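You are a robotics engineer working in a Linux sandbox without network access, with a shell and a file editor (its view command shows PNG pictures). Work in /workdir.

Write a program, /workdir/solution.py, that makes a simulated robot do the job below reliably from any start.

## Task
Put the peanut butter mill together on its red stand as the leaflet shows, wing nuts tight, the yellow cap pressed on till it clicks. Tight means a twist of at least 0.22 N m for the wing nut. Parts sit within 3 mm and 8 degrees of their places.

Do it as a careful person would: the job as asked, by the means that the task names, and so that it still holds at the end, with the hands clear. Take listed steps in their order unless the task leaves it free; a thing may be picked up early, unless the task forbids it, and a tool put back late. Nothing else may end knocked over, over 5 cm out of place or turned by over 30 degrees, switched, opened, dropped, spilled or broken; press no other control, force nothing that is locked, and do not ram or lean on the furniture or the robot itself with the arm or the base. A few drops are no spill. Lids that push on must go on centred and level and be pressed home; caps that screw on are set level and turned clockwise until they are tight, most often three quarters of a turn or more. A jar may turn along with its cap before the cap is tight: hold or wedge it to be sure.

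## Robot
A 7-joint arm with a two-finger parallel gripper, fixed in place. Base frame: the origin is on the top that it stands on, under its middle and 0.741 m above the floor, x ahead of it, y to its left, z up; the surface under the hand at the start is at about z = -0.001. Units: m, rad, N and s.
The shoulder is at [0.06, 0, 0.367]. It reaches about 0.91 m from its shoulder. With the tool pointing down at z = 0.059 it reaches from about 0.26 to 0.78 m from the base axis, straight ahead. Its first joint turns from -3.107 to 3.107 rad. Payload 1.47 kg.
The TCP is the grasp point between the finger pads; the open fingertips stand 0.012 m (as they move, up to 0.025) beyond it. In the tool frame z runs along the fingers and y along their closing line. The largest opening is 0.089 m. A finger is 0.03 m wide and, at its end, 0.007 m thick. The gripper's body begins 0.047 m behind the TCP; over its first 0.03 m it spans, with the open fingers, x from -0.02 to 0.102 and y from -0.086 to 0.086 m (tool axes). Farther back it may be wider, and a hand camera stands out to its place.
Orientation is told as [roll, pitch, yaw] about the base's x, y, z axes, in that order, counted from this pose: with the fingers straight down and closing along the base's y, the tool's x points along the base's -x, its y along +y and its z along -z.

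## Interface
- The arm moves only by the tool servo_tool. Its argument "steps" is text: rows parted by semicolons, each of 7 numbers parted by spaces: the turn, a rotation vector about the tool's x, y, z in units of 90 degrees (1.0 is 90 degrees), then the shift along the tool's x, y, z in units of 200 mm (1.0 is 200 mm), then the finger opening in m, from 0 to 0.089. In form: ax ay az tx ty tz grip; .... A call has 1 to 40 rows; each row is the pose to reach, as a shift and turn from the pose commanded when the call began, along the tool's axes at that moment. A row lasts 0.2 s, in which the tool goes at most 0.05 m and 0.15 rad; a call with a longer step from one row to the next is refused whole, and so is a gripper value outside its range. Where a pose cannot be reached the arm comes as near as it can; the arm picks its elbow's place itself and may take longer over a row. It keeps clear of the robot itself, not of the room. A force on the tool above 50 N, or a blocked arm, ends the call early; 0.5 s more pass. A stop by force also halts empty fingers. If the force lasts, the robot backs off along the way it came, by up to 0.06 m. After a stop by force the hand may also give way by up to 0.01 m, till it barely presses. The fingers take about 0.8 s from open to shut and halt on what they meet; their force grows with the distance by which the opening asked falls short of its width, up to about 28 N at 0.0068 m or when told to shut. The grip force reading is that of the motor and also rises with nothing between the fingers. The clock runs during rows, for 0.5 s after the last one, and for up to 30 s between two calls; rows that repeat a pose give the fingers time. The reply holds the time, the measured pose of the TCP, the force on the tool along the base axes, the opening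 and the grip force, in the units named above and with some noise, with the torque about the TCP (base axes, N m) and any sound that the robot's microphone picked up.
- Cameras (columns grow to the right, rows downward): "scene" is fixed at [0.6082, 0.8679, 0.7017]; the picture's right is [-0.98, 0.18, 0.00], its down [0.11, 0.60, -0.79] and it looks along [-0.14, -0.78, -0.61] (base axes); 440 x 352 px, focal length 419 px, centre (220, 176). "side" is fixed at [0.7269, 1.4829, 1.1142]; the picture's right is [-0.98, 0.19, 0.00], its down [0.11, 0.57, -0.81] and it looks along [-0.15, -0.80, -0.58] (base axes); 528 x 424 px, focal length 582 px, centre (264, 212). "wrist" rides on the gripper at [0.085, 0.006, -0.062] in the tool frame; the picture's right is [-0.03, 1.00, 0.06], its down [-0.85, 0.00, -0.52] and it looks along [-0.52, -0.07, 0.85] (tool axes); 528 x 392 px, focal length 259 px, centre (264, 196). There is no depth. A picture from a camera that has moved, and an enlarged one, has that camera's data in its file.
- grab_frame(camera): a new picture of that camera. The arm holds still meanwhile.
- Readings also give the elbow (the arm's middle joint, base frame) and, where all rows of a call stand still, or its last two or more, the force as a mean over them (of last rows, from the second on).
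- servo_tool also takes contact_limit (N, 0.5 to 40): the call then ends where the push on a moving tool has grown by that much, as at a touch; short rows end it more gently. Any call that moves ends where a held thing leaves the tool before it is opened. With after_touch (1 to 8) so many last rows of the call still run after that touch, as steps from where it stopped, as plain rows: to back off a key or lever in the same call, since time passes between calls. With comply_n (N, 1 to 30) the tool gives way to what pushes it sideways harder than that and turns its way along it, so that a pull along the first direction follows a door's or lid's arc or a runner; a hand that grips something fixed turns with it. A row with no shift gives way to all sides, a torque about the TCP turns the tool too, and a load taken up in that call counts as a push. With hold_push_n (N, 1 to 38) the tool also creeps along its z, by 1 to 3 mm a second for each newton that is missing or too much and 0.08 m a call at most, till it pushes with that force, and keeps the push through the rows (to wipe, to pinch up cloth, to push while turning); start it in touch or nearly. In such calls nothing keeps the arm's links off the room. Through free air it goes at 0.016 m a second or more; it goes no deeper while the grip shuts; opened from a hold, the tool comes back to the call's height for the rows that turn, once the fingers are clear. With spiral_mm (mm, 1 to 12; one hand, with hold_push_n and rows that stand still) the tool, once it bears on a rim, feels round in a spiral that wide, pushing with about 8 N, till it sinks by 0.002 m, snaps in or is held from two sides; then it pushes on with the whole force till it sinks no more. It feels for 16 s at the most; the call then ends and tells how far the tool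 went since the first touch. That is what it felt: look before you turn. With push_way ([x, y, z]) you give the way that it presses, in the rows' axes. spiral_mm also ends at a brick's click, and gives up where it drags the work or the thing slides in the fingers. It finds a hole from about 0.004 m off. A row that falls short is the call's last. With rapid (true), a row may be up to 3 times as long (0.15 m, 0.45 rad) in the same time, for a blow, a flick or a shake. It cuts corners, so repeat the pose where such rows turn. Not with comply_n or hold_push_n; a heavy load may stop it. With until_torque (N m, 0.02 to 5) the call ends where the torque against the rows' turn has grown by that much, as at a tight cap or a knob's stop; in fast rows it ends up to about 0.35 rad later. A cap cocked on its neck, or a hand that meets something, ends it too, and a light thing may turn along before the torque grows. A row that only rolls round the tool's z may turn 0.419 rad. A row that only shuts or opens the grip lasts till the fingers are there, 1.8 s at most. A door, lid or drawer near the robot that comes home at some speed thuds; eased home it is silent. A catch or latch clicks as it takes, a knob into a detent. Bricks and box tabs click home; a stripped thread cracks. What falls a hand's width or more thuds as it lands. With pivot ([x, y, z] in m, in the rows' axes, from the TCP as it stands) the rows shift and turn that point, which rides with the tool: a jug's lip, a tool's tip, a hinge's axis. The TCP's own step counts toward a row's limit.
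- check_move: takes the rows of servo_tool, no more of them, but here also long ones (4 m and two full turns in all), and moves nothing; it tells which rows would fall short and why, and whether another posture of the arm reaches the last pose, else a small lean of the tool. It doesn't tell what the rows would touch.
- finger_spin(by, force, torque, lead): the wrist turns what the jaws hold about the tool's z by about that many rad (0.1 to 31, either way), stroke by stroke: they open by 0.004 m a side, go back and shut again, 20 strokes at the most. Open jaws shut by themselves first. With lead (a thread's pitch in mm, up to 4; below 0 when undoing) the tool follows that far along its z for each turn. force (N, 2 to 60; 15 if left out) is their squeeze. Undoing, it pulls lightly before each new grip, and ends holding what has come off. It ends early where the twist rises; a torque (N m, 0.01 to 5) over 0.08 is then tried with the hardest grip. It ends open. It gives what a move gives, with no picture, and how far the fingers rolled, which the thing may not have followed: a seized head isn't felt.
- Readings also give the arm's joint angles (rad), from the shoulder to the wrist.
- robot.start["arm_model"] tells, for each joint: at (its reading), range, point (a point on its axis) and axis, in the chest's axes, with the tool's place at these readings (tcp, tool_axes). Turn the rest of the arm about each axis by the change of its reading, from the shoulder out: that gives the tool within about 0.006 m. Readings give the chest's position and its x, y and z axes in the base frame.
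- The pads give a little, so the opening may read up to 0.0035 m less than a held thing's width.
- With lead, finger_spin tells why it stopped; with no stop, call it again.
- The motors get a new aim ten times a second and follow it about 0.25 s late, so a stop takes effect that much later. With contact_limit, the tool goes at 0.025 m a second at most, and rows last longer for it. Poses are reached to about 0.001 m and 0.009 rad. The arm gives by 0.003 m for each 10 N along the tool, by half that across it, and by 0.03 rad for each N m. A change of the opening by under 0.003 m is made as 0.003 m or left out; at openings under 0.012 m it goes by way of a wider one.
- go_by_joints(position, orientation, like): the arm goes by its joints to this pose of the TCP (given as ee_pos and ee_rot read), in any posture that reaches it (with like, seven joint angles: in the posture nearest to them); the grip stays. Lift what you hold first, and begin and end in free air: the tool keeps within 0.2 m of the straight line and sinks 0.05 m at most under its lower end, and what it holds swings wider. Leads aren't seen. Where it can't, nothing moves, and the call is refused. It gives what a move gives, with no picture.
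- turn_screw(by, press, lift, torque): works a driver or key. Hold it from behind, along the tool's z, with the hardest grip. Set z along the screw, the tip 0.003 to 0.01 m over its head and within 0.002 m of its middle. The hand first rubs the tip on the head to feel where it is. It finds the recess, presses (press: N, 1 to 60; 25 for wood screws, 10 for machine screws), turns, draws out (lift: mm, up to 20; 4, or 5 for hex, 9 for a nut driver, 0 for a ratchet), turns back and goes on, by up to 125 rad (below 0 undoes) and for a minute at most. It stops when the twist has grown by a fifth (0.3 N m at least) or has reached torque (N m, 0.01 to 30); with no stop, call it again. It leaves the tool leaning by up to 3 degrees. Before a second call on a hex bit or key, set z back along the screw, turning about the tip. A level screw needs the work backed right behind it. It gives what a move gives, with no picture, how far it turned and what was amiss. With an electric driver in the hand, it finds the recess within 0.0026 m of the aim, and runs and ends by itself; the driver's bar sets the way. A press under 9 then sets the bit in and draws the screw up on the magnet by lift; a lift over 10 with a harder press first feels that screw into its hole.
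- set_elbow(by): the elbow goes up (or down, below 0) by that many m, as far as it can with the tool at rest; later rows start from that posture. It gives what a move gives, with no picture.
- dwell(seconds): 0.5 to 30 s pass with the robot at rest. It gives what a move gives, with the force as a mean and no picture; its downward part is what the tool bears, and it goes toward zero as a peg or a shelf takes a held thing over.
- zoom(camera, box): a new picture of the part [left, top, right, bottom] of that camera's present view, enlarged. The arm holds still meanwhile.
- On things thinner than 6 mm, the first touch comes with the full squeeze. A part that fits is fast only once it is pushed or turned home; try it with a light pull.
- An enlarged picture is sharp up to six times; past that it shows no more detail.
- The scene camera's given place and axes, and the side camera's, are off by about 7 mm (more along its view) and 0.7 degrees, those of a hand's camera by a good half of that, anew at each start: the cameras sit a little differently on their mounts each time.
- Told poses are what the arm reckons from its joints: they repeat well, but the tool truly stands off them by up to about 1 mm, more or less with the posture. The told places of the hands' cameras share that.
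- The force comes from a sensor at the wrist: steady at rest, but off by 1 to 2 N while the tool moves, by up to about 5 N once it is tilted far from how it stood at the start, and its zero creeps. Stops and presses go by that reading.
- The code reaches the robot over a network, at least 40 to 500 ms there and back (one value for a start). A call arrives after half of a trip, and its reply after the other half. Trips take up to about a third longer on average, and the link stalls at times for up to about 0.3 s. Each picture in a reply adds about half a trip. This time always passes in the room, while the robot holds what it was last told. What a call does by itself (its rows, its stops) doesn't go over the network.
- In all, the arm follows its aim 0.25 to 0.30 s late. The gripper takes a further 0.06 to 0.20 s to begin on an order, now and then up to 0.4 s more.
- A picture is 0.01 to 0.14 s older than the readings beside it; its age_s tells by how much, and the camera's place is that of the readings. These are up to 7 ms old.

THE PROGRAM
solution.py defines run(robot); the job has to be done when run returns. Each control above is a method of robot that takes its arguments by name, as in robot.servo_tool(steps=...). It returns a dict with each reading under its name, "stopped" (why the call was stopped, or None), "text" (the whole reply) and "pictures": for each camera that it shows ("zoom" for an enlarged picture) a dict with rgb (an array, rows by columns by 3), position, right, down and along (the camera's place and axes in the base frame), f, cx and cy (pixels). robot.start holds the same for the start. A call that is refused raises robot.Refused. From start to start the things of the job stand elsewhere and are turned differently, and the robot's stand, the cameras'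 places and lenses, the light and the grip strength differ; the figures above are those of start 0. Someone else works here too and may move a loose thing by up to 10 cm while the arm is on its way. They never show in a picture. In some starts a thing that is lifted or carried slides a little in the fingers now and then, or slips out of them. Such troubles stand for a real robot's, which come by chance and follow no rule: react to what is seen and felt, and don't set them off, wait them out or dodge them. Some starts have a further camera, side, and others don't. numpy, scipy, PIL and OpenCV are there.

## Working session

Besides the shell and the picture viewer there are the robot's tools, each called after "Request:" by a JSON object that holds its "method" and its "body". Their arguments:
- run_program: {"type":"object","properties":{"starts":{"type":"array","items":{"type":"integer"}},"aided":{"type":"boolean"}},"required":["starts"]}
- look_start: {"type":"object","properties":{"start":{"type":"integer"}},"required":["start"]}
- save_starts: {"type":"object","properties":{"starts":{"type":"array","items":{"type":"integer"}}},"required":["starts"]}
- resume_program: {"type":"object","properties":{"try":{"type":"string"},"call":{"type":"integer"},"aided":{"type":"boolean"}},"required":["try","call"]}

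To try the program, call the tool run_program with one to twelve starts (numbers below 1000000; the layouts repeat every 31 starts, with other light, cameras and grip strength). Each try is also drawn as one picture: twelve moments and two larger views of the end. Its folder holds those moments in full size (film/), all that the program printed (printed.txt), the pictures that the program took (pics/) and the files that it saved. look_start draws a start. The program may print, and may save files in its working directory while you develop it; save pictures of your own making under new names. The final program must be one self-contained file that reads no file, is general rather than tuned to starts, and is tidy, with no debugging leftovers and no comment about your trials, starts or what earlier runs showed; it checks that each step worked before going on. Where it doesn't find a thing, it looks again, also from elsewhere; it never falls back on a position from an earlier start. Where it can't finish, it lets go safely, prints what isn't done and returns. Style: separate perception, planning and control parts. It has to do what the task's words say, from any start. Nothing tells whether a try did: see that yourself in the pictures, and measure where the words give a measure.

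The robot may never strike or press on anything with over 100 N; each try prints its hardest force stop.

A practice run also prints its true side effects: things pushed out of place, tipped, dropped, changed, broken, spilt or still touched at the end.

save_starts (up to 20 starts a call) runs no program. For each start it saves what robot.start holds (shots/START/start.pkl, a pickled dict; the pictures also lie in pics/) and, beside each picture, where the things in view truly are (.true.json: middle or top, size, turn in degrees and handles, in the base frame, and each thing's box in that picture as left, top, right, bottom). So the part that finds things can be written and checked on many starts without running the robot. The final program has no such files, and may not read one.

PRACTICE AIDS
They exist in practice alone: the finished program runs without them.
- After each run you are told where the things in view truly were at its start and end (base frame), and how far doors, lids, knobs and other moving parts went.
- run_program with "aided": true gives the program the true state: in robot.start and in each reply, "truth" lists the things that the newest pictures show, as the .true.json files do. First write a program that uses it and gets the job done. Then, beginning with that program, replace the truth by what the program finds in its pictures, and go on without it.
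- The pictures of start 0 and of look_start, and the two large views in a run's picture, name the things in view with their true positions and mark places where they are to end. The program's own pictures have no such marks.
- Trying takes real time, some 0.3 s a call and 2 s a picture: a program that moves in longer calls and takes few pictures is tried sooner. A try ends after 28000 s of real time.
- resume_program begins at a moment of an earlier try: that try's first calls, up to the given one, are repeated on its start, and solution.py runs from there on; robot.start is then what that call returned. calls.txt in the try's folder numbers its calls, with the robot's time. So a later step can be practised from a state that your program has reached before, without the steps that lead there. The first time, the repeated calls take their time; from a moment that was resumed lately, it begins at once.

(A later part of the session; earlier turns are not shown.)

```bash
cd /workdir && wc -l src/*.py && cat dev/build.sh && cat dev/ed.py && cat src/10_base.py src/20_shapes.py
```

```text
   347 src/10_base.py
   123 src/20_shapes.py
   232 src/30_view.py
   360 src/35_survey.py
    48 src/37_inhand.py
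   222 src/50_plan.py
   372 src/52_grasp.py
   108 src/60_control.py
    41 src/62_eye.py
   120 src/64_scout.py
   327 src/66_fitter.py
    85 src/70_job.py
  2385 total
#!/bin/bash
# build.sh            -> final solution.py ;  build.sh dev/x.py -> src + harness + x
cd /workdir
if [ $# = 0 ]; then cat src/*.py > solution.py; else cat src/*.py > solution.py; printf '\nfinal_run = globals().get("run")\n' >> solution.py; cat dev/harness.py "$@" >> solution.py; fi
python3 -m py_compile solution.py && wc -l solution.py
def sub(f,a,b,n=1):
    f='/workdir/'+f; s=open(f).read(); assert a in s,(f,a); open(f,'w').write(s.replace(a,b) if n==0 else s.replace(a,b,n))
def between_(f,a,b,new):
    """replace from marker a up to (not including) marker b (None = end)"""
    f='/workdir/'+f; s=open(f).read(); i=s.index(a); j=len(s) if b is None else s.index(b,i+1); open(f,'w').write(s[:i]+new+s[j:])
"""Assembles the peanut butter mill on its red stand.

Parts of this file, in order: geometry, the shapes of the things, perception,
planning, control, and the job itself.
"""
import itertools
import re
from dataclasses import dataclass, field, replace
from functools import cached_property, lru_cache, partial

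import cv2
import numpy as np
from scipy.ndimage import distance_transform_edt
from scipy.optimize import least_squares
from scipy.sparse.csgraph import dijkstra
from scipy.spatial import cKDTree
from scipy.spatial.transform import Rotation

MM = 0.001
X, Y, Z = np.eye(3)
TOOL_DOWN = np.diag([-1.0, 1.0, -1.0])


# =============================================================================
# Geometry
# =============================================================================

def turn(vector):
    """The rotation matrix of a rotation vector."""
    return cv2.Rodrigues(np.asarray(vector, float))[0]


def turn_vector(matrix):
    return Rotation.from_matrix(matrix).as_rotvec()


def norm(vector):
    return np.sqrt(np.einsum("...i,...i", vector, vector))


def unit(vector):
    return vector / np.maximum(norm(vector), 1e-12)[..., None]


def wrap(angle, period=2 * np.pi):
    return (angle + period / 2) % period - period / 2


def heading(vector):
    return np.arctan2(vector[1], vector[0])


def towards(angle):
    """The level unit vector(s) with that heading."""
    return np.stack([np.cos(angle), np.sin(angle), np.zeros_like(angle)], -1)


def between(a, b):
    """The shortest rotation that takes the unit vector a to b."""
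    axis = np.cross(a, b)
    return turn(unit(axis) * np.arctan2(norm(axis), a @ b))


def leaning(yaw, lean=0.0):
    """Tool axes with a level closing line and the camera's side towards yaw.

    The fingers point down, and by the lean towards the camera's side.
    """
    return turn(Z * (yaw + np.pi)) @ turn(Y * lean) @ TOOL_DOWN


def lean_of(axes):
    """The lean of tool axes whose closing line is level."""
    return np.arctan2(axes[2, 0], -axes[2, 2])


def circle(count, period=2 * np.pi):
    return np.arange(count) * period / count


@dataclass(frozen=True, eq=False)
class Pose:
    p: np.ndarray = field(default_factory=lambda: np.zeros(3))
    R: np.ndarray = field(default_factory=lambda: np.eye(3))

    def __matmul__(self, other):
        return Pose(self.p + self.R @ other.p, self.R @ other.R)

    def inverse(self):
        return Pose(-self.R.T @ self.p, self.R.T)

    def apply(self, points):
        return points @ self.R.T + self.p

    def local(self, points):
        return (points - self.p) @ self.R

    def shifted(self, shift):
        return Pose(self.p + shift, self.R)

    def turned(self, vector, about=None):
        about = self.p if about is None else about
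        rotation = turn(vector)
        return Pose(about + rotation @ (self.p - about), rotation @ self.R)

    def blend(self, other, share):
        return Pose(self.p + share * (other.p - self.p),
                    self.R @ turn(share * turn_vector(self.R.T @ other.R)))

    def apart(self, other):
        """Distance and angle to another pose."""
        return norm(other.p - self.p), norm(turn_vector(self.R.T @ other.R))

    @property
    def yaw(self):
        return heading(self.R[:, 0])

    @property
    def tilt(self):
        return np.arccos(np.clip(self.R[2, 2], -1, 1))


@dataclass
class Solid:
    """A convex piece of a shape, or a convex hole in it."""
    normals: np.ndarray
    offsets: np.ndarray
    creases: np.ndarray
    tangents: np.ndarray
    skin: np.ndarray
    hole: bool = False
    lathe: tuple = None

    def __post_init__(self):
        self.middle = (self.skin.min(0) + self.skin.max(0)) / 2
        self.radius = norm(self.skin - self.middle).max() + 1 * MM

    def depth(self, points):
        return (self.offsets[:, None] - self.normals @ points.T).min(0)

    def span(self, starts, rays):
        """Where each ray enters and leaves, as shares of its length."""
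        slack = 0.05 * MM if self.hole else -0.05 * MM
        rate = self.normals @ rays.T + 1e-14
        share = ((self.offsets + slack)[:, None] - self.normals @ starts.T) / rate
        entering = rate < 0
        return np.where(entering, share, -np.inf).max(0), np.where(entering, np.inf, share).min(0)


def passing(thing, directions, eye):
    """Which of the lines of sight pass through the ball round a solid or a body."""
    away = thing.middle - eye
    return away @ away - (directions @ away) ** 2 < thing.radius ** 2


def spaced(length, step, least=1):
    """Evenly spread shares between 0 and 1, about a step apart on that length."""
    count = max(least, int(round(length / step)))
    return (np.arange(count) + 0.5) / count


def placed(frame, normals, offsets, creases, tangents, skin, hole, lathe=None):
    """The solid that is given in a frame's axes, in mm."""
    length, normals = norm(normals), unit(normals) @ frame.R.T
    return Solid(normals, (offsets / length + normals @ frame.p) * MM, frame.apply(creases) * MM,
                 tangents @ frame.R.T, frame.apply(skin) * MM, hole, lathe)


def cone(r0, z0, z1, r1=None, at=(0, 0), frame=Pose(), hole=False, sharp=(True, True), step=1.5):
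    """A cylinder or a cut cone along the z of its frame (mm); sharp tells which of its rims are edges."""
    r1 = r0 if r1 is None else r1
    frame, slope = frame.shifted([*at, 0]), (r1 - r0) / (z1 - z0)
    sides = 48 if max(r0, r1) > 20 else 24
    fit = 1.0 if hole else np.cos(np.pi / sides)
    normals = np.vstack([towards(circle(sides)) - slope * fit * Z, Z, -Z])
    offsets = np.r_[[fit * (r0 - slope * z0)] * sides, z1, -z0]
    creases, tangents, skin = [np.zeros((0, 3))], [np.zeros((0, 3))], []
    for radius, z, is_edge in zip((r0, r1), (z0, z1), sharp):
        if is_edge:
            out = towards(2 * np.pi * spaced(2 * np.pi * radius, step, 24))
            creases.append(radius * out + z * Z)
            tangents.append(np.cross(Z, out))
    section = np.array([(0, z0), (r0, z0), (r1, z1), (0, z1)], float)
    for a, b in zip(section, section[1:]):
        for radius, z in np.linspace(a, b, int(norm(b - a) / 4) + 2):
            skin.append(z * Z + radius * towards(2 * np.pi * spaced(2 * np.pi * radius, 4)))
    return placed(frame, normals, offsets, np.vstack(creases), np.vstack(tangents), np.vstack(skin), hole,
                  None if hole else (frame, r0, slope, z0, z1, step))


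def coil(wire, radius, z0, z1, turns, phase):
    """The pieces of a right-handed coil about z, from the radius of its wire and of its turns (mm)."""
    shares = np.linspace(0, 1, round(12 * turns) + 1)
    knots = radius * towards(phase + 2 * np.pi * turns * shares) + np.outer(z0 + shares * (z1 - z0), Z)
    return [cone(wire, 0, norm(b - a), frame=Pose(a, between(Z, unit(b - a))), sharp=(0, 0))
            for a, b in zip(knots, knots[1:])]


def prism(corners, z0, z1, frame=Pose(), hole=False, sharp=True, step=1.5):
    """A convex polygon (mm, anticlockwise) drawn out along the z of its frame (mm)."""
    corners = np.c_[np.array(corners, float), np.zeros(len(corners))]
    sides = np.roll(corners, -1, 0) - corners
    normals = np.vstack([unit(np.cross(sides, Z)), Z, -Z])
    offsets = np.r_[(normals[:-2] * corners).sum(1), z1, -z0]
    lines = [(c + z * Z, s) for c, s in zip(corners, sides) for z in (z0, z1)]
    lines += [(c + z0 * Z, (z1 - z0) * Z) for c in corners if z1 - z0 > 5]
    creases = [a + spaced(norm(s), step)[:, None] * s for a, s in lines]
    tangents = [np.tile(unit(s), (len(c), 1)) for c, (_, s) in zip(creases, lines)]
    gap = max(4.0, step)
    skin = creases + [c + z * Z + np.linspace(0, 1, int(norm(s) / gap) + 2)[:, None] * s
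                      for c, s in zip(corners, sides)
                      for z in np.linspace(z0, z1, int((z1 - z0) / gap) + 2)]
    low, high = corners.min(0), corners.max(0)
    face = np.array(list(itertools.product(np.arange(low[0], high[0], gap),
                                           np.arange(low[1], high[1], gap), (z0, z1))))
    skin.append(face[(face @ normals[:-2].T < offsets[:-2]).all(1)])
    shown = slice(None if sharp else 0)
    return placed(frame, normals, offsets, np.vstack(creases)[shown], np.vstack(tangents)[shown], np.vstack(skin), hole)


def box(x0, x1, y0, y1, z0, z1, **options):
    return prism([(x0, y0), (x1, y0), (x1, y1), (x0, y1)], z0, z1, **options)


def hexagon(flats, z0, z1, **options):
    """A hexagonal prism with that width across its flats, two of them facing along x."""
    corners = towards((np.arange(6) + 0.5) * np.pi / 3)[:, :2] * flats / np.sqrt(3)
    return prism(corners, z0, z1, **options)


class Shape:
    """A union of convex solids, less its holes."""

    def __init__(self, *solids):
        self.pieces = [s for s in solids if not s.hole]
        self.holes = [s for s in solids if s.hole]
        creases = np.vstack([s.creases for s in solids])
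        real = self.on_surface(creases)
        self.creases = creases[real]
        self.tangents = np.vstack([s.tangents for s in solids])[real]
        skin = np.vstack([s.skin for s in solids])
        backed = np.maximum(self.depth(skin + 0.5 * MM * Z), self.depth(skin - 0.5 * MM * Z)) > -0.3 * MM
        skin = skin[self.on_surface(skin) & backed]
        self.low, self.high = skin.min(0), skin.max(0)
        self.skin = skin[np.unique(np.round(skin / (2 * MM)), axis=0, return_index=True)[1]]
        self.middle = (self.low + self.high) / 2
        self.radius = norm(skin - self.middle).max()

    def depth(self, points):
        """How far inside the points lie; below 0 outside."""
        depth = np.max([s.depth(points) for s in self.pieces], 0)
        for hole in self.holes:
            depth = np.minimum(depth, -hole.depth(points))
        return depth

    def on_surface(self, points):
        return np.abs(self.depth(points)) < 0.2 * MM

    def edges(self, eye):
        """Points and tangents of the creases and of the outline as seen from the eye."""
        points, tangents = [np.zeros((0, 3))], [np.zeros((0, 3))]
        for frame, r0, slope, z0, z1, step in (s.lathe for s in self.pieces if s.lathe):
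            away = frame.local(eye / MM)
            cosine = (r0 + slope * (away[2] - z0)) / max(norm(away[:2]), 1e-6)
            if abs(cosine) < 0.97:
                outs = towards(heading(away) + np.array([-1, 1]) * np.arccos(cosine))
                lines = (slope * outs + Z) * (z1 - z0)
                shares = spaced(norm(lines[0]), step)[:, None, None]
                points.append(frame.apply(r0 * outs + z0 * Z + shares * lines).reshape(-1, 3) * MM)
                tangents.append(np.tile(unit(lines) @ frame.R.T, (len(shares), 1)))
        points, tangents = np.vstack(points), np.vstack(tangents)
        real = self.on_surface(points)
        return np.vstack([self.creases, points[real]]), np.vstack([self.tangents, tangents[real]])

    def hides(self, points, eye):
        """Which of the points this shape hides from the eye."""
        rays = eye - points
        first, directions = 0.3 * MM / norm(rays), unit(rays)
        hidden = np.zeros(len(points), bool)
        for piece in self.pieces:
            near = np.flatnonzero(passing(piece, directions, eye) & ~hidden)
            if not len(near):
                continue
            enter, leave = piece.span(points[near], rays[near])
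            enter, leave = np.maximum(enter, first[near]), np.minimum(leave, 1.0)
            near, enter, leave = (values[enter < leave] for values in (near, enter, leave))
            gaps = [hole.span(points[near], rays[near]) for hole in self.holes
                    if len(near) and norm(hole.middle - piece.middle) < hole.radius + piece.radius]
            for start, end in gaps * min(len(gaps), 3):
                enter = np.where((start <= enter) & (enter < end), end, enter)
            hidden[near] = enter < leave
        return hidden


@dataclass(frozen=True, eq=False)
class Body:
    """A shape of some size at some pose."""
    shape: Shape
    pose: Pose
    scale: float = 1.0

    def at(self, pose):
        return replace(self, pose=pose)

    def point(self, *mm):
        return self.pose.apply(np.array(mm) * MM * self.scale)

    @cached_property
    def middle(self):
        return self.pose.apply(self.shape.middle * self.scale)

    @property
    def radius(self):
        return self.shape.radius * self.scale

    @cached_property
    def skin(self):
        return self.pose.apply(self.shape.skin * self.scale)

    @property
    def ground(self):
        """The place under its middle, as low as its lowest point."""
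        return np.r_[self.middle[:2], self.skin[:, 2].min()]

    def overlaps(self, other):
        if norm(self.middle - other.middle) > self.radius + other.radius:
            return False
        return any((b.shape.depth(b.pose.local(a.skin[::3]) / b.scale) > 2 * MM).sum() > 3
                   for a, b in ((self, other), (other, self))) or norm(self.middle - other.middle) < 8 * MM

    def edges(self, eye):
        points, tangents = self.shape.edges(self.pose.local(eye) / self.scale)
        return self.pose.apply(points * self.scale), tangents @ self.pose.R.T

    def may_hide(self, other, eye):
        sight, away = other.middle - eye, self.middle - eye
        return norm(away - np.clip(away @ sight / (sight @ sight), 0, 1) * sight) < self.radius + other.radius

    def hides(self, points, eye):
        near = passing(self, unit(points - eye), eye)
        hidden = np.zeros(len(points), bool)
        if near.any():
            hidden[near] = self.shape.hides(self.pose.local(points[near]) / self.scale,
                                            self.pose.local(eye) / self.scale)
        return hidden


# =============================================================================
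# The shapes of the things (mm, at full size; z up from each one's foot)
# =============================================================================

STUD_X, BOWL_FLOOR = 72.3, 66.0
ON_EDGE = Pose(R=turn(X * np.pi / 2))
SIDEWAYS = Pose(R=np.column_stack([Y, Z, X]))


def stand_shape():
    solids = [box(-83, 83, -60.5, 60.5, 0, 10, step=4), cone(32, 10, 59, 25, sharp=(0, 0), step=30),
              cone(57, 59, 96, sharp=(0, 1)), cone(52, 66, 96, hole=True),
              cone(10.4, 65, 66, 11.4, hole=True), cone(10.4, 35, 67, hole=True, sharp=(0, 0)),
              box(-14.5, 14.5, -59, -42, 66, 99, hole=True, sharp=False),
              prism([(-86, 49), (-53, 60), (-54, 65.5), (-87, 53)], -15, 15, SIDEWAYS, sharp=False)]
    for side in (-1, 1):
        stud = (side * STUD_X, 0)
        solids += [box(*sorted((side * 54, side * 84.3)), -11, 11, 68, 80, step=4),
                   cone(4, 80, 135, at=stud, sharp=(0, 0)), cone(4, 135, 136, 3, at=stud, sharp=(0, 1)),
                   prism([(-86, 50), (-54, 61), (-58, 78.5), (-90.5, 67.5)],
                         *sorted((side * 14.5, side * 18)), SIDEWAYS, step=3)]
        solids += [cone(6, 10, 15, at=(side * 68.3, y), sharp=(0, 0), step=9) for y in (-45.6, 45.6)]
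    return Shape(*solids)


def nut_shape():
    wing = np.array([(7.5, 2), (12.3, 3.8), (18.6, 12.6), (18.6, 20.3), (14.3, 21.6), (7.5, 9.6)])
    return Shape(cone(8.5, 0, 10.8, step=1), prism(wing, -2, 2, ON_EDGE, step=1),
                 prism(wing[::-1] * [-1, 1], -2, 2, ON_EDGE, step=1), cone(4.4, 0, 10.8, hole=True))


def upper_shape():
    solids = [cone(46, 0, 8.9), cone(26, 8.9, 25.4), cone(21.85, 0, 25.4, hole=True)]
    for side in (-1, 1):
        eye = (side * STUD_X, 0)
        solids += [box(*sorted((side * 44, side * 66)), -8.5, 8.5, 0.3, 8.4),
                   cone(11.9, 0, 8.9, at=eye), cone(4.55, -1, 8.9, at=eye, hole=True)]
    return Shape(*solids)


def worm_shape(phase):
    return Shape(cone(10.5, 0, 66), *coil(4.5, 11.8, 4.2, 38.6, 2.5, phase), cone(6.7, 0, 66, hole=True))


def bore(radius, top):
    """A round hole with a bevel at its top."""
    return cone(radius, -1, top + 1, hole=True), cone(radius, top - 1, top, radius + 1.05, hole=True)


def hex_bore(top):
    return hexagon(12.7, -1, top, hole=True, step=0.8)


def rests(*tilts, roll=0):
    """The axes of a thing that is rolled about its own axis and then tilted about x (degrees)."""
    return tuple(turn(X * np.radians(tilt)) @ turn(Z * np.radians(roll)) for tilt in tilts)


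@dataclass(frozen=True, eq=False)
class Kind:
    """A kind of loose thing.

    It looks the same after a turn by period about its axis (0 if round). It may rest
    in any of the postures, the usual one first. Its lightness and warmth, as colour()
    gives them, lie within the given bounds. If it has side looks, it looks like one of those
    shapes while it lies on its side.
    """
    name: str
    shape: Shape
    period: float
    postures: tuple
    count: int = 1
    lightness: tuple = (-9, 9)
    warmth: tuple = (-9, 9)
    side_looks: tuple = ()

    def resting(self, place, rotation, scale):
        """This thing with its middle over a place on a level surface."""
        body = Body(self.shape, Pose(R=rotation), scale)
        return body.at(body.pose.shifted(place - body.ground))


STAND = stand_shape()
LEAFLET = Shape(prism([(-95, 0), (96, 0), (53, 265.5)], -210, 210, SIDEWAYS, step=8))
WALL = Shape(box(-1000, 1000, 110, 130, 0, 1000, step=30))
CAMERA_POST = np.array([-90, 165, 0]) * MM
ROBOT_BASE = Shape(box(-138, 137, -130, 218, 64, 100, step=6), cone(120, -10, 64, step=30),
                   cone(66, 100, 112, at=(60, 0), step=30), cone(55, 112, 300, at=(60, 0), step=30))

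HEX = np.pi / 3
BUSH = Kind("brass bush", Shape(cone(10, 0, 21.7), cone(16, 21.7, 30.7), *bore(6.2, 30.7)),
            0, rests(0, 74.5, 180), warmth=(0.3, 9))
RING = Kind("white ring", Shape(cone(16, 0, 8), *bore(6.55, 8)), 0, rests(0, 90),
            lightness=(-0.2, 9), warmth=(-9, 0.35))
SPINDLE = Kind("spindle", Shape(cone(5.9, 0, 36), cone(11.7, 36, 41), hexagon(12, 41, 144.2, step=2.5),
                                cone(4.5, 144.2, 158.8, sharp=(0, 1)), cone(4.5, 158.8, 160.4, 2.9, sharp=(0, 1))),
               HEX, rests(93))
BLOCK = Kind("spindle block", Shape(box(-37.5, 37.5, -37.5, 37.5, 0, 41, step=3)), np.pi / 2, rests(0))
PLATE = Kind("toothed plate", Shape(cone(42, 0, 8.7), cone(14, 8.7, 21.2), hex_bore(21.2)), HEX, rests(0, 180))
WORM = Kind("feed worm", Shape(cone(10.5, 0, 66, sharp=(0, 1)), cone(16, 4, 38, sharp=(0, 0), step=40),
                               hex_bore(66)), HEX, rests(0, 93), side_looks=tuple(map(worm_shape, circle(6))))
SPACER = Kind("black spacer", Shape(cone(9, 0, 17.9), *bore(4.5, 17.9)), 0, rests(0, 90), 2,
              lightness=(-9, -0.3), warmth=(-0.05, 9))
UPPER = Kind("upper plate", upper_shape(), np.pi, rests(0, 180))
SPRING = Kind("blue spring", Shape(cone(6.7, 0, 1.6, 7.85, sharp=(0, 0), step=9), cone(7.85, 1.6, 14.7, sharp=(1, 0)),
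                                   cone(7.85, 14.7, 15.7, 7.3, sharp=(0, 1)), cone(5.55, -1, 15.7, hole=True)),
              0, rests(0, 90), 2, warmth=(-9, -0.1))
NUT = Kind("wing nut", nut_shape(), np.pi, rests(90, 0, 121) + rests(90, roll=19) + rests(90, roll=-19), 2,
           warmth=(-0.1, 0.6))
HOPPER = Kind("hopper", Shape(cone(21.3, 0, 11), cone(26.5, 11, 14.1), cone(21.3, 14, 16, sharp=(0, 0)),
                              cone(21.3, 16, 47, 50, sharp=(0, 0)), cone(50, 47, 59),
                              cone(18.3, -1, 17, hole=True, sharp=(0, 0)), cone(18.3, 16.3, 47.5, 47.5, hole=True),
                              cone(47.5, 47.5, 59, hole=True, sharp=(0, 1))), 0, rests(0, 58.6, 180))
CRANK = Kind("crank", Shape(cone(12.5, 0, 20), hex_bore(20), box(9, 110, -7.3, 7.3, 0, 7, step=2.5),
                            cone(11, 7, 53, 12.3, at=(103, 0), sharp=(0, 1), step=2.5),
                            cone(12.3, 53, 60, 5, at=(103, 0), sharp=(0, 0), step=9)),
             2 * np.pi, rests(0, 90, -90))
CAP = Kind("yellow cap", Shape(cone(11.45, 0, 13), cone(11.45, 13, 16, 8.5, sharp=(0, 1)),
                               cone(5, 0, 12.5, hole=True)),
           0, rests(0, 90, 180), lightness=(-0.2, 9), warmth=(0.3, 9))
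KINDS = (UPPER, HOPPER, PLATE, BLOCK, SPINDLE, CRANK, WORM, BUSH, RING, NUT, CAP, SPACER, SPRING)
```

```bash
cd /workdir && cat src/35_survey.py
```

```text
# =============================================================================
# Perception: the survey of the table
# =============================================================================

class Chart:
    """A square grid on a level plane."""

    def __init__(self, middle, half, cell):
        self.corner, self.cell, self.count = middle - half * (X + Y), cell, int(2 * half / cell)

    def points(self, cells):
        return self.corner + np.asarray(cells, float) @ [X, Y] * self.cell

    def cells(self, points):
        return (points - self.corner)[..., :2] / self.cell

    def draw(self, view, image):
        """An image of that view as it falls on the plane."""
        lens = np.array([[view.f, 0, view.centre[0]], [0, view.f, view.centre[1]], Z])
        plane = np.column_stack([X * self.cell, Y * self.cell, self.corner - view.pose.p])
        return cv2.warpPerspective(image, lens @ view.pose.R.T @ plane, (self.count,) * 2,
                                   flags=cv2.INTER_LINEAR | cv2.WARP_INVERSE_MAP)

    def peaks(self, image, apart, least):
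        """The places of the image's peaks, highest first."""
        image = image.astype(np.float32)
        while image.max() > least:
            cell = cv2.minMaxLoc(image)[3]
            yield self.points(cell)
            cv2.circle(image, cell, int(apart / self.cell), least - 1, -1)


def find_stand(views, near):
    """The stand, from the reddest places that the views show, or None."""
    chart = Chart(near * [1, 1, 0] + 0.07 * Z, 0.6, 5 * MM)
    red = seen = 0
    for view in views:
        mask = chart.draw(view, view.open_pixels())
        red, seen = red + mask * (chart.draw(view, view.smooth(2.2)) @ [1, -1, 0]), seen + mask
    red = cv2.blur(red / np.maximum(seen, 1), (19, 19))
    for place in itertools.islice(chart.peaks(red, 0.08, 0.1), 4):
        guesses = [Body(STAND, Pose(place - 0.075 * Z, turn(Z * yaw)), 0.96) for yaw in circle(30)]
        fits = [refine(body, views, reach=8 * MM, x=0.02, y=0.02, z=0.003, yaw=0.2, scale=0.03)
                for _, body in scan(guesses, views, 0.05, 6 * MM, keep=4)]
        score, stand = best_scored((support(fit, views)[0], fit) for fit in fits)
        if score > 0.35:
            return stand
    return None


def grain_matches(views, chart):
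    """Pairs of views, with the pixels at which both show the same spots of the table's grain."""
    grid = np.array(list(itertools.product(range(20, chart.count - 20, 32), repeat=2)), np.float32)
    maps = []
    for view in views:
        tones = chart.draw(view, view.smooth(0.5).mean(2))
        detail = tones - cv2.GaussianBlur(tones, (0, 0), 4)
        detail /= np.sqrt(cv2.GaussianBlur(detail ** 2, (0, 0), 4)) + 1e-3
        free = sample(cv2.erode(chart.draw(view, view.open_pixels()), np.ones((35, 35))), grid) > 0
        maps.append((view, np.clip(128 + 40 * detail, 0, 255).astype(np.uint8), free))
    for (a, map_a, free_a), (b, map_b, free_b) in itertools.combinations(maps, 2):
        cells = grid[free_a & free_b]
        if len(cells) < 10:
            continue
        moved, found, error = cv2.calcOpticalFlowPyrLK(map_a, map_b, cells, None, winSize=(31, 31), maxLevel=2)
        good = (found.ravel() > 0) & (error.ravel() < 22)
        if good.sum() >= 5:
            yield a, a.project(chart.points(cells[good])), b, b.project(chart.points(moved[good]))


def calibrate(views, middle, table_z=None):
    """The camera's offset from its told pose, and the table's height, at which the views agree."""
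    def adopt(numbers):
        correction = Pose(numbers[:3], turn(numbers[3:6]))
        for view in views:
            view.pose = view.told @ correction
        return correction, numbers[6] if table_z is None else table_z

    def misfit(numbers):
        z = adopt(numbers)[1]
        gaps = [(a.on_level(in_a, z) - b.on_level(in_b, z))[:, :2].ravel() for a, in_a, b, in_b in matches]
        return np.concatenate([*gaps, 0.03 * numbers]) / MM

    numbers = np.zeros(7)
    for cell, tolerance in ((4 * MM, 2.0), (2.5 * MM, 0.6), (1.5 * MM, 0.3), (1.5 * MM, 0.3)):
        matches = list(grain_matches(views, Chart(np.r_[middle[:2], adopt(numbers)[1]], 0.45, cell)))
        numbers = least_squares(misfit, numbers, loss="cauchy", f_scale=tolerance, x_scale=MM).x
    return adopt(numbers)


def find_leaflet(views, stand):
    """The leaflet, which stands behind the stand and faces it, or None."""
    best = 0.4, None
    for x, y in itertools.product((0, -0.12, 0.12, -0.24, 0.24), (0.34, 0.46)):
        place = stand.pose.apply(x * X + y * Y)
        guesses = [Body(LEAFLET, Pose(place, turn(Z * (stand.pose.yaw + yaw))), scale)
                   for yaw in np.arange(-0.2, 0.21, 0.05) for scale in (0.94, 1.0, 1.06)]
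        for _, guess in scan(guesses, views, 0.09, 12 * MM, keep=3):
            fit = refine(guess, views, reach=0.02, x=0.05, y=0.05, yaw=0.2, scale=0.1)
            best = best_scored([best, (support(fit, views)[0], fit)])
        if best[0] > 0.75:
            break
    return best[1]


def middle_value(layers):
    """The median of the layers where they are not NaN, and 0 where all are."""
    layers = np.sort(layers, 0)
    count = np.isfinite(layers).sum(0, keepdims=True)
    pair = [np.take_along_axis(layers, np.maximum(count - k, 0) // 2, 0)[0] for k in (0, 1)]
    return np.nan_to_num(sum(pair) / 2)


def find_table_edge(views, stand, fixed):
    """The corners of the wooden top round the stand."""
    chart = Chart(stand.pose.p, 0.8, 5 * MM)
    warmth = middle_value([np.where(chart.draw(view, view.open_pixels(fixed)),
                                    chart.draw(view, view.smooth(1.5)) @ [1, 0, -1], np.nan) for view in views])
    near = slice(chart.count // 2 - 40, chart.count // 2 + 40)
    wood = np.uint8(warmth > 0.65 * np.percentile(warmth[near, near], 60))
    labels = cv2.connectedComponents(cv2.morphologyEx(wood, cv2.MORPH_OPEN, np.ones((13, 13))))[1]
    top = labels == np.bincount(labels[near, near].ravel())[1:].argmax() + 1
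    return chart.points(cv2.boxPoints(cv2.minAreaRect(cv2.findNonZero(np.uint8(top)))))


class TableMap:
    """The table's colours, scaled so that bare wood varies by about 1, where no known body covers it."""

    def __init__(self, views, chart, corners, known):
        top = np.zeros((chart.count,) * 2, np.uint8)
        cv2.fillConvexPoly(top, np.int32(chart.cells(corners)), 1)
        layers = [np.full((*top.shape, 3), np.nan, np.float32)]
        for view in views:
            mask = cv2.erode(top & chart.draw(view, view.open_pixels(known)), None) > 0
            if mask.sum() > 500:
                tones = chart.draw(view, view.smooth(0.5))
                layers.append(np.where(mask[..., None], tones - np.median(tones[mask], 0), np.nan))
        self.chart, self.seen = chart, np.isfinite(layers).any(0)[..., 0]
        colours = middle_value(layers)[tuple(distance_transform_edt(~self.seen, return_indices=True)[1])]
        wood = (colours - cv2.blur(colours, (21, 21)))[self.seen][::3]
        for _ in range(6):
            spread = wood.T @ wood / (len(wood) + 1) + 0.01 ** 2 * np.eye(3) + 0.04 ** 2
            whiten = np.linalg.cholesky(np.linalg.inv(spread))
            wood = wood[norm(wood @ whiten) < 3]
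        self.colours = np.uint8(np.clip(128 + 4 * colours @ whiten, 0, 255))

    def spots(self, radius):
        """Places where a patch of about that radius stands out, the clearest first."""
        cells = radius / self.chart.cell
        around = cv2.medianBlur(self.colours, int(2 * cells) * 2 + 1)
        contrast = np.minimum(norm(np.float32(self.colours) - around) / 4, 6) * self.seen
        return self.chart.peaks(cv2.GaussianBlur(contrast, (0, 0), 0.3 * cells), 1.1 * radius, 1.6)


def clearest(views, place, others, count=4):
    """The views that show a place from nearest, one for each camera position."""
    ring = place + 0.01 * Z + 0.015 * towards(circle(6))
    chosen = []
    for view in sorted(views, key=lambda v: (round(norm(v.pose.p - place), 2), norm(v.project(place) - v.size / 2))):
        if len(chosen) < count and all(norm(view.pose.p - v.pose.p) > 0.02 for v in chosen):
            seen = view.shows(view.project(ring), 10)
            for body in (view.hand, *others):
                seen = seen & ~body.hides(ring, view.pose.p) if seen.any() else seen
            if seen.sum() >= 4:
                chosen.append(view)
    return chosen


def likeness(kind, body, views, others):
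    """How much the pictures look like that kind of thing in the body's place (up to 1)."""
    score, share = support(body, views, others)
    seen = colour(body, views, others)
    off = np.abs(seen - np.clip(seen, *np.transpose([kind.lightness, kind.warmth]))).sum()
    return score * min(1.0, share / 0.35) - min(0.4, 2 * off)


def best_fit(kind, guesses, views, others, reach, grain):
    """The likeness and the body of the best guess, once slid over the table and refined."""
    rolling = {"pitch": 0.1} if kind.period and abs(guesses[0].pose.tilt - np.pi / 2) < 0.1 else {}
    fits = [refine(guess, views, others, 1.5 * grain, turn(Z * guess.pose.yaw), x=0.01, y=0.01, yaw=0.3, **rolling)
            for _, guess in scan(guesses, views, reach, grain, others, keep=2)]
    return best_scored((likeness(kind, fit, views, others), fit) for fit in fits)


SEEN, SURE = 0.5, 0.72
SMALL = 0.025


@dataclass(frozen=True)
class Group:
    """Kinds that show on the table as a patch of about that radius, within reach of their middles."""
    kinds: tuple
    patch: float
    reach: float
    tries: int


GROUPS = (Group((UPPER, HOPPER, PLATE, BLOCK), 0.045, 0.04, 6),
          Group((CRANK, SPINDLE), 0.022, 0.075, 12),
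          Group((WORM, BUSH, RING, NUT, CAP, SPACER, SPRING), 0.013, 0.018, 14))


@dataclass(eq=False)
class Part:
    """A loose thing; its body is None while its place is not known."""
    kind: Kind
    body: Body = None
    fitted: bool = False
    misses: int = 0
    lost_at: list = field(default_factory=list)
    doubted_at: list = field(default_factory=list)


class Scene:
    """What is known of the table and of the things on it."""

    def __init__(self, stand, leaflet, views):
        self.stand, self.scale, self.table_z = stand, stand.scale, stand.pose.p[2]
        self.fixed = [stand, leaflet, Body(ROBOT_BASE, Pose())]
        self.wall = Body(WALL, leaflet.pose)
        self.corners = find_table_edge(views, stand, self.fixed)
        self.parts = [Part(kind) for kind in KINDS for _ in range(kind.count)]

    def bodies(self, *but):
        return self.fixed + [part.body for part in self.parts if part.body and part not in but]

    def of_kind(self, kind):
        return [part for part in self.parts if part.kind is kind]

    def missing(self, *kinds):
        return [part for part in self.parts if part.kind in kinds and not part.body]

    def match(self, kind, posture, place, views, others, reach):
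        """The likeness and the body of a thing that rests in that posture within reach of a place."""
        radius = kind.shape.radius
        grain = np.clip(0.08 * radius, 1.5 * MM, 5 * MM)
        period, looks = (kind.period, ()) if abs(posture[2, 2]) > 0.99 else (2 * np.pi, kind.side_looks)
        count = 3 if period == HEX else max(1, int(np.ceil(period * radius / grain / 2.5)))
        guesses = [kind.resting(place, turn(Z * yaw) @ posture, self.scale) for yaw in circle(count, period)]
        return best_scored(best_fit(kind, [replace(guess, shape=shape) for guess in guesses], views, others, reach, grain)
                           for shape in looks or [kind.shape])

    def suspects(self, group, views, middle, half):
        """The places in a square of the table where something of the group's size lies, the clearest first."""
        chart = Chart(np.r_[middle[:2], self.table_z], half, 2 * MM)
        return TableMap(views, chart, self.corners, self.bodies()).spots(group.patch)

    def identify(self, coarse, fine, middle, half, fallen):
        """Looks for the missing parts in a square of the table; if fallen, on any of their faces."""
        for group in GROUPS:
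            self.spot_spindle(fine)
            parts, finds = self.missing(*group.kinds), []
            if not parts:
                continue
            for place in itertools.islice(self.suspects(group, coarse, middle, half), group.tries + 2 * len(parts)):
                views = clearest(fine, place, self.bodies())
                if not views or not self.missing(*group.kinds) or self.is_taken(place):
                    continue
                here = [(*self.match(kind, posture, place, views, self.bodies(), group.reach), kind)
                        for kind in group.kinds if self.missing(kind)
                        for posture in kind.postures[:None if fallen else 1]]
                self.assign(here, SURE)
                finds += here
            self.assign(finds, SEEN)

    def is_taken(self, place):
        return any(norm((part.body.skin - place)[:, :2]).min() < 6 * MM for part in self.parts
                   if part.body and not part.fitted)

    def assign(self, finds, least):
        for score, body, kind in sorted(finds, key=lambda find: -find[0]):
            for part in self.missing(kind)[:1]:
                doubted = any(norm(place - body.middle) < 0.012 for place in part.doubted_at)
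                if score > (SURE if doubted else least) and not any(body.overlaps(b) for b in self.bodies()):
                    part.body = body

    def spot_spindle(self, views):
        """Looks for the missing spindle in its block."""
        block = self.of_kind(BLOCK)[0].body
        for part in self.missing(SPINDLE) if block else ():
            views = clearest(views, block.point(0, 0, 90), self.fixed)
            guesses = [Body(SPINDLE.shape, Pose(block.point(0, 0, 5), turn(Z * yaw)), self.scale)
                       for yaw in circle(4, HEX)]
            if views:
                score, body = best_fit(SPINDLE, guesses, views, self.bodies(), 3 * MM, 1.5 * MM)
                part.body = body if score > 0.4 else None

    def forget(self, part):
        if part.body:
            part.lost_at.append(part.body.middle)
            part.doubted_at.append(part.body.middle)
        part.body = None

    def refit(self, part, view, fallen=False):
        """Corrects a loose part's pose from a close picture; forgets the part if it is not there."""
        kind, body, others = part.kind, part.body, self.bodies(part)
        score, fit = 0, None
        if not fallen:
            yaws = circle(8, HEX) - HEX / 2 if kind.period == HEX and body.pose.tilt < 0.1 else [0]
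            guesses = [body.at(body.pose @ Pose(R=turn(Z * yaw))) for yaw in yaws]
            score, fit = best_fit(kind, guesses, [view], others, 7 * MM, 1 * MM)
        if score < SURE or kind is NUT:
            rival = best_scored(self.match(kind, posture, body.ground, [view], others, 0.025)
                                for posture in kind.postures)
            if rival[0] > max(SEEN, score + 0.03):
                score, fit = rival
        if score > 0.4:
            part.body = fit
        else:
            self.forget(part)
        return part.body is not None

    def review(self, views):
        """Forgets the loose parts that the views show to be gone."""
        for part in self.parts:
            near = part.body and not part.fitted and clearest(views, part.body.middle, self.bodies(part))
            if near and support(part.body, near, self.bodies(part))[1] > 0.5:
                if best_fit(part.kind, [part.body], near, self.bodies(part), 3 * MM, 1.5 * MM)[0] < 0.35:
                    self.forget(part)

    def fit_over(self, part, seat, views, heights=(0,)):
        """The likeness and the body of a part that is about its seat, or by any of these heights over it."""
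        yaws = circle(24, np.pi) if part.kind is NUT else (0, 0.2, -0.2) if part.kind is UPPER else (0,)
        sags = (0, 0.035, 0.07, 0.1) if part.kind is CRANK else (0,)
        guesses = [seat.at(seat.pose @ Pose(height * Z, turn(Z * yaw + Y * sag)))
                   for yaw, sag, height in itertools.product(yaws, sags, heights)]
        return best_fit(part.kind, guesses, views, self.bodies(part), 6 * MM, 1 * MM)

    def spot_seated(self, part, seat, views):
        """Looks whether a part that was let go on its seat is there; forgets it if not."""
        score, body = self.fit_over(part, seat, views)
        shift, angle = seat.pose.apart(body.pose)
        part.fitted = score > 0.4 and shift < 4 * MM and (part.kind is not UPPER or angle < 0.05)
        part.body = body
        if not part.fitted:
            self.forget(part)

    def spot_threaded(self, part, seat, rise, views):
        """Looks for a missing part on its way down to its seat, which is that long."""
        views = clearest(views, seat.middle + 0.01 * Z, self.fixed)
        score, body = self.fit_over(part, seat, views, np.arange(0, rise + 1 * MM, 2 * MM)) if views else (0, None)
        if score > 0.54:
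            part.body = body
            if seat.pose.apart(body.pose)[0] < 3.5 * MM:
                self.spot_seated(part, seat, views)

    def spot_on_mill(self, part, views):
        """Looks for a missing small part on the level faces of the stand and of what is fitted to it."""
        def has(kind):
            return self.of_kind(kind)[0].fitted

        finds, top = [], 106.8 if has(UPPER) else 96.7 if has(PLATE) else BOWL_FLOOR
        places = [*(towards(circle(12)) * [62, 46, 0] + 10 * Z), *(towards(circle(7)) * 32 + top * Z)]
        for place in (self.stand.point(*place) for place in places if part.kind.shape.radius < SMALL):
            if near := clearest(views, place, self.bodies()):
                finds += [(*self.match(part.kind, posture, place, near, self.bodies(), 0.024), part.kind)
                          for posture in part.kind.postures]
        self.assign(finds, 0.6)
```

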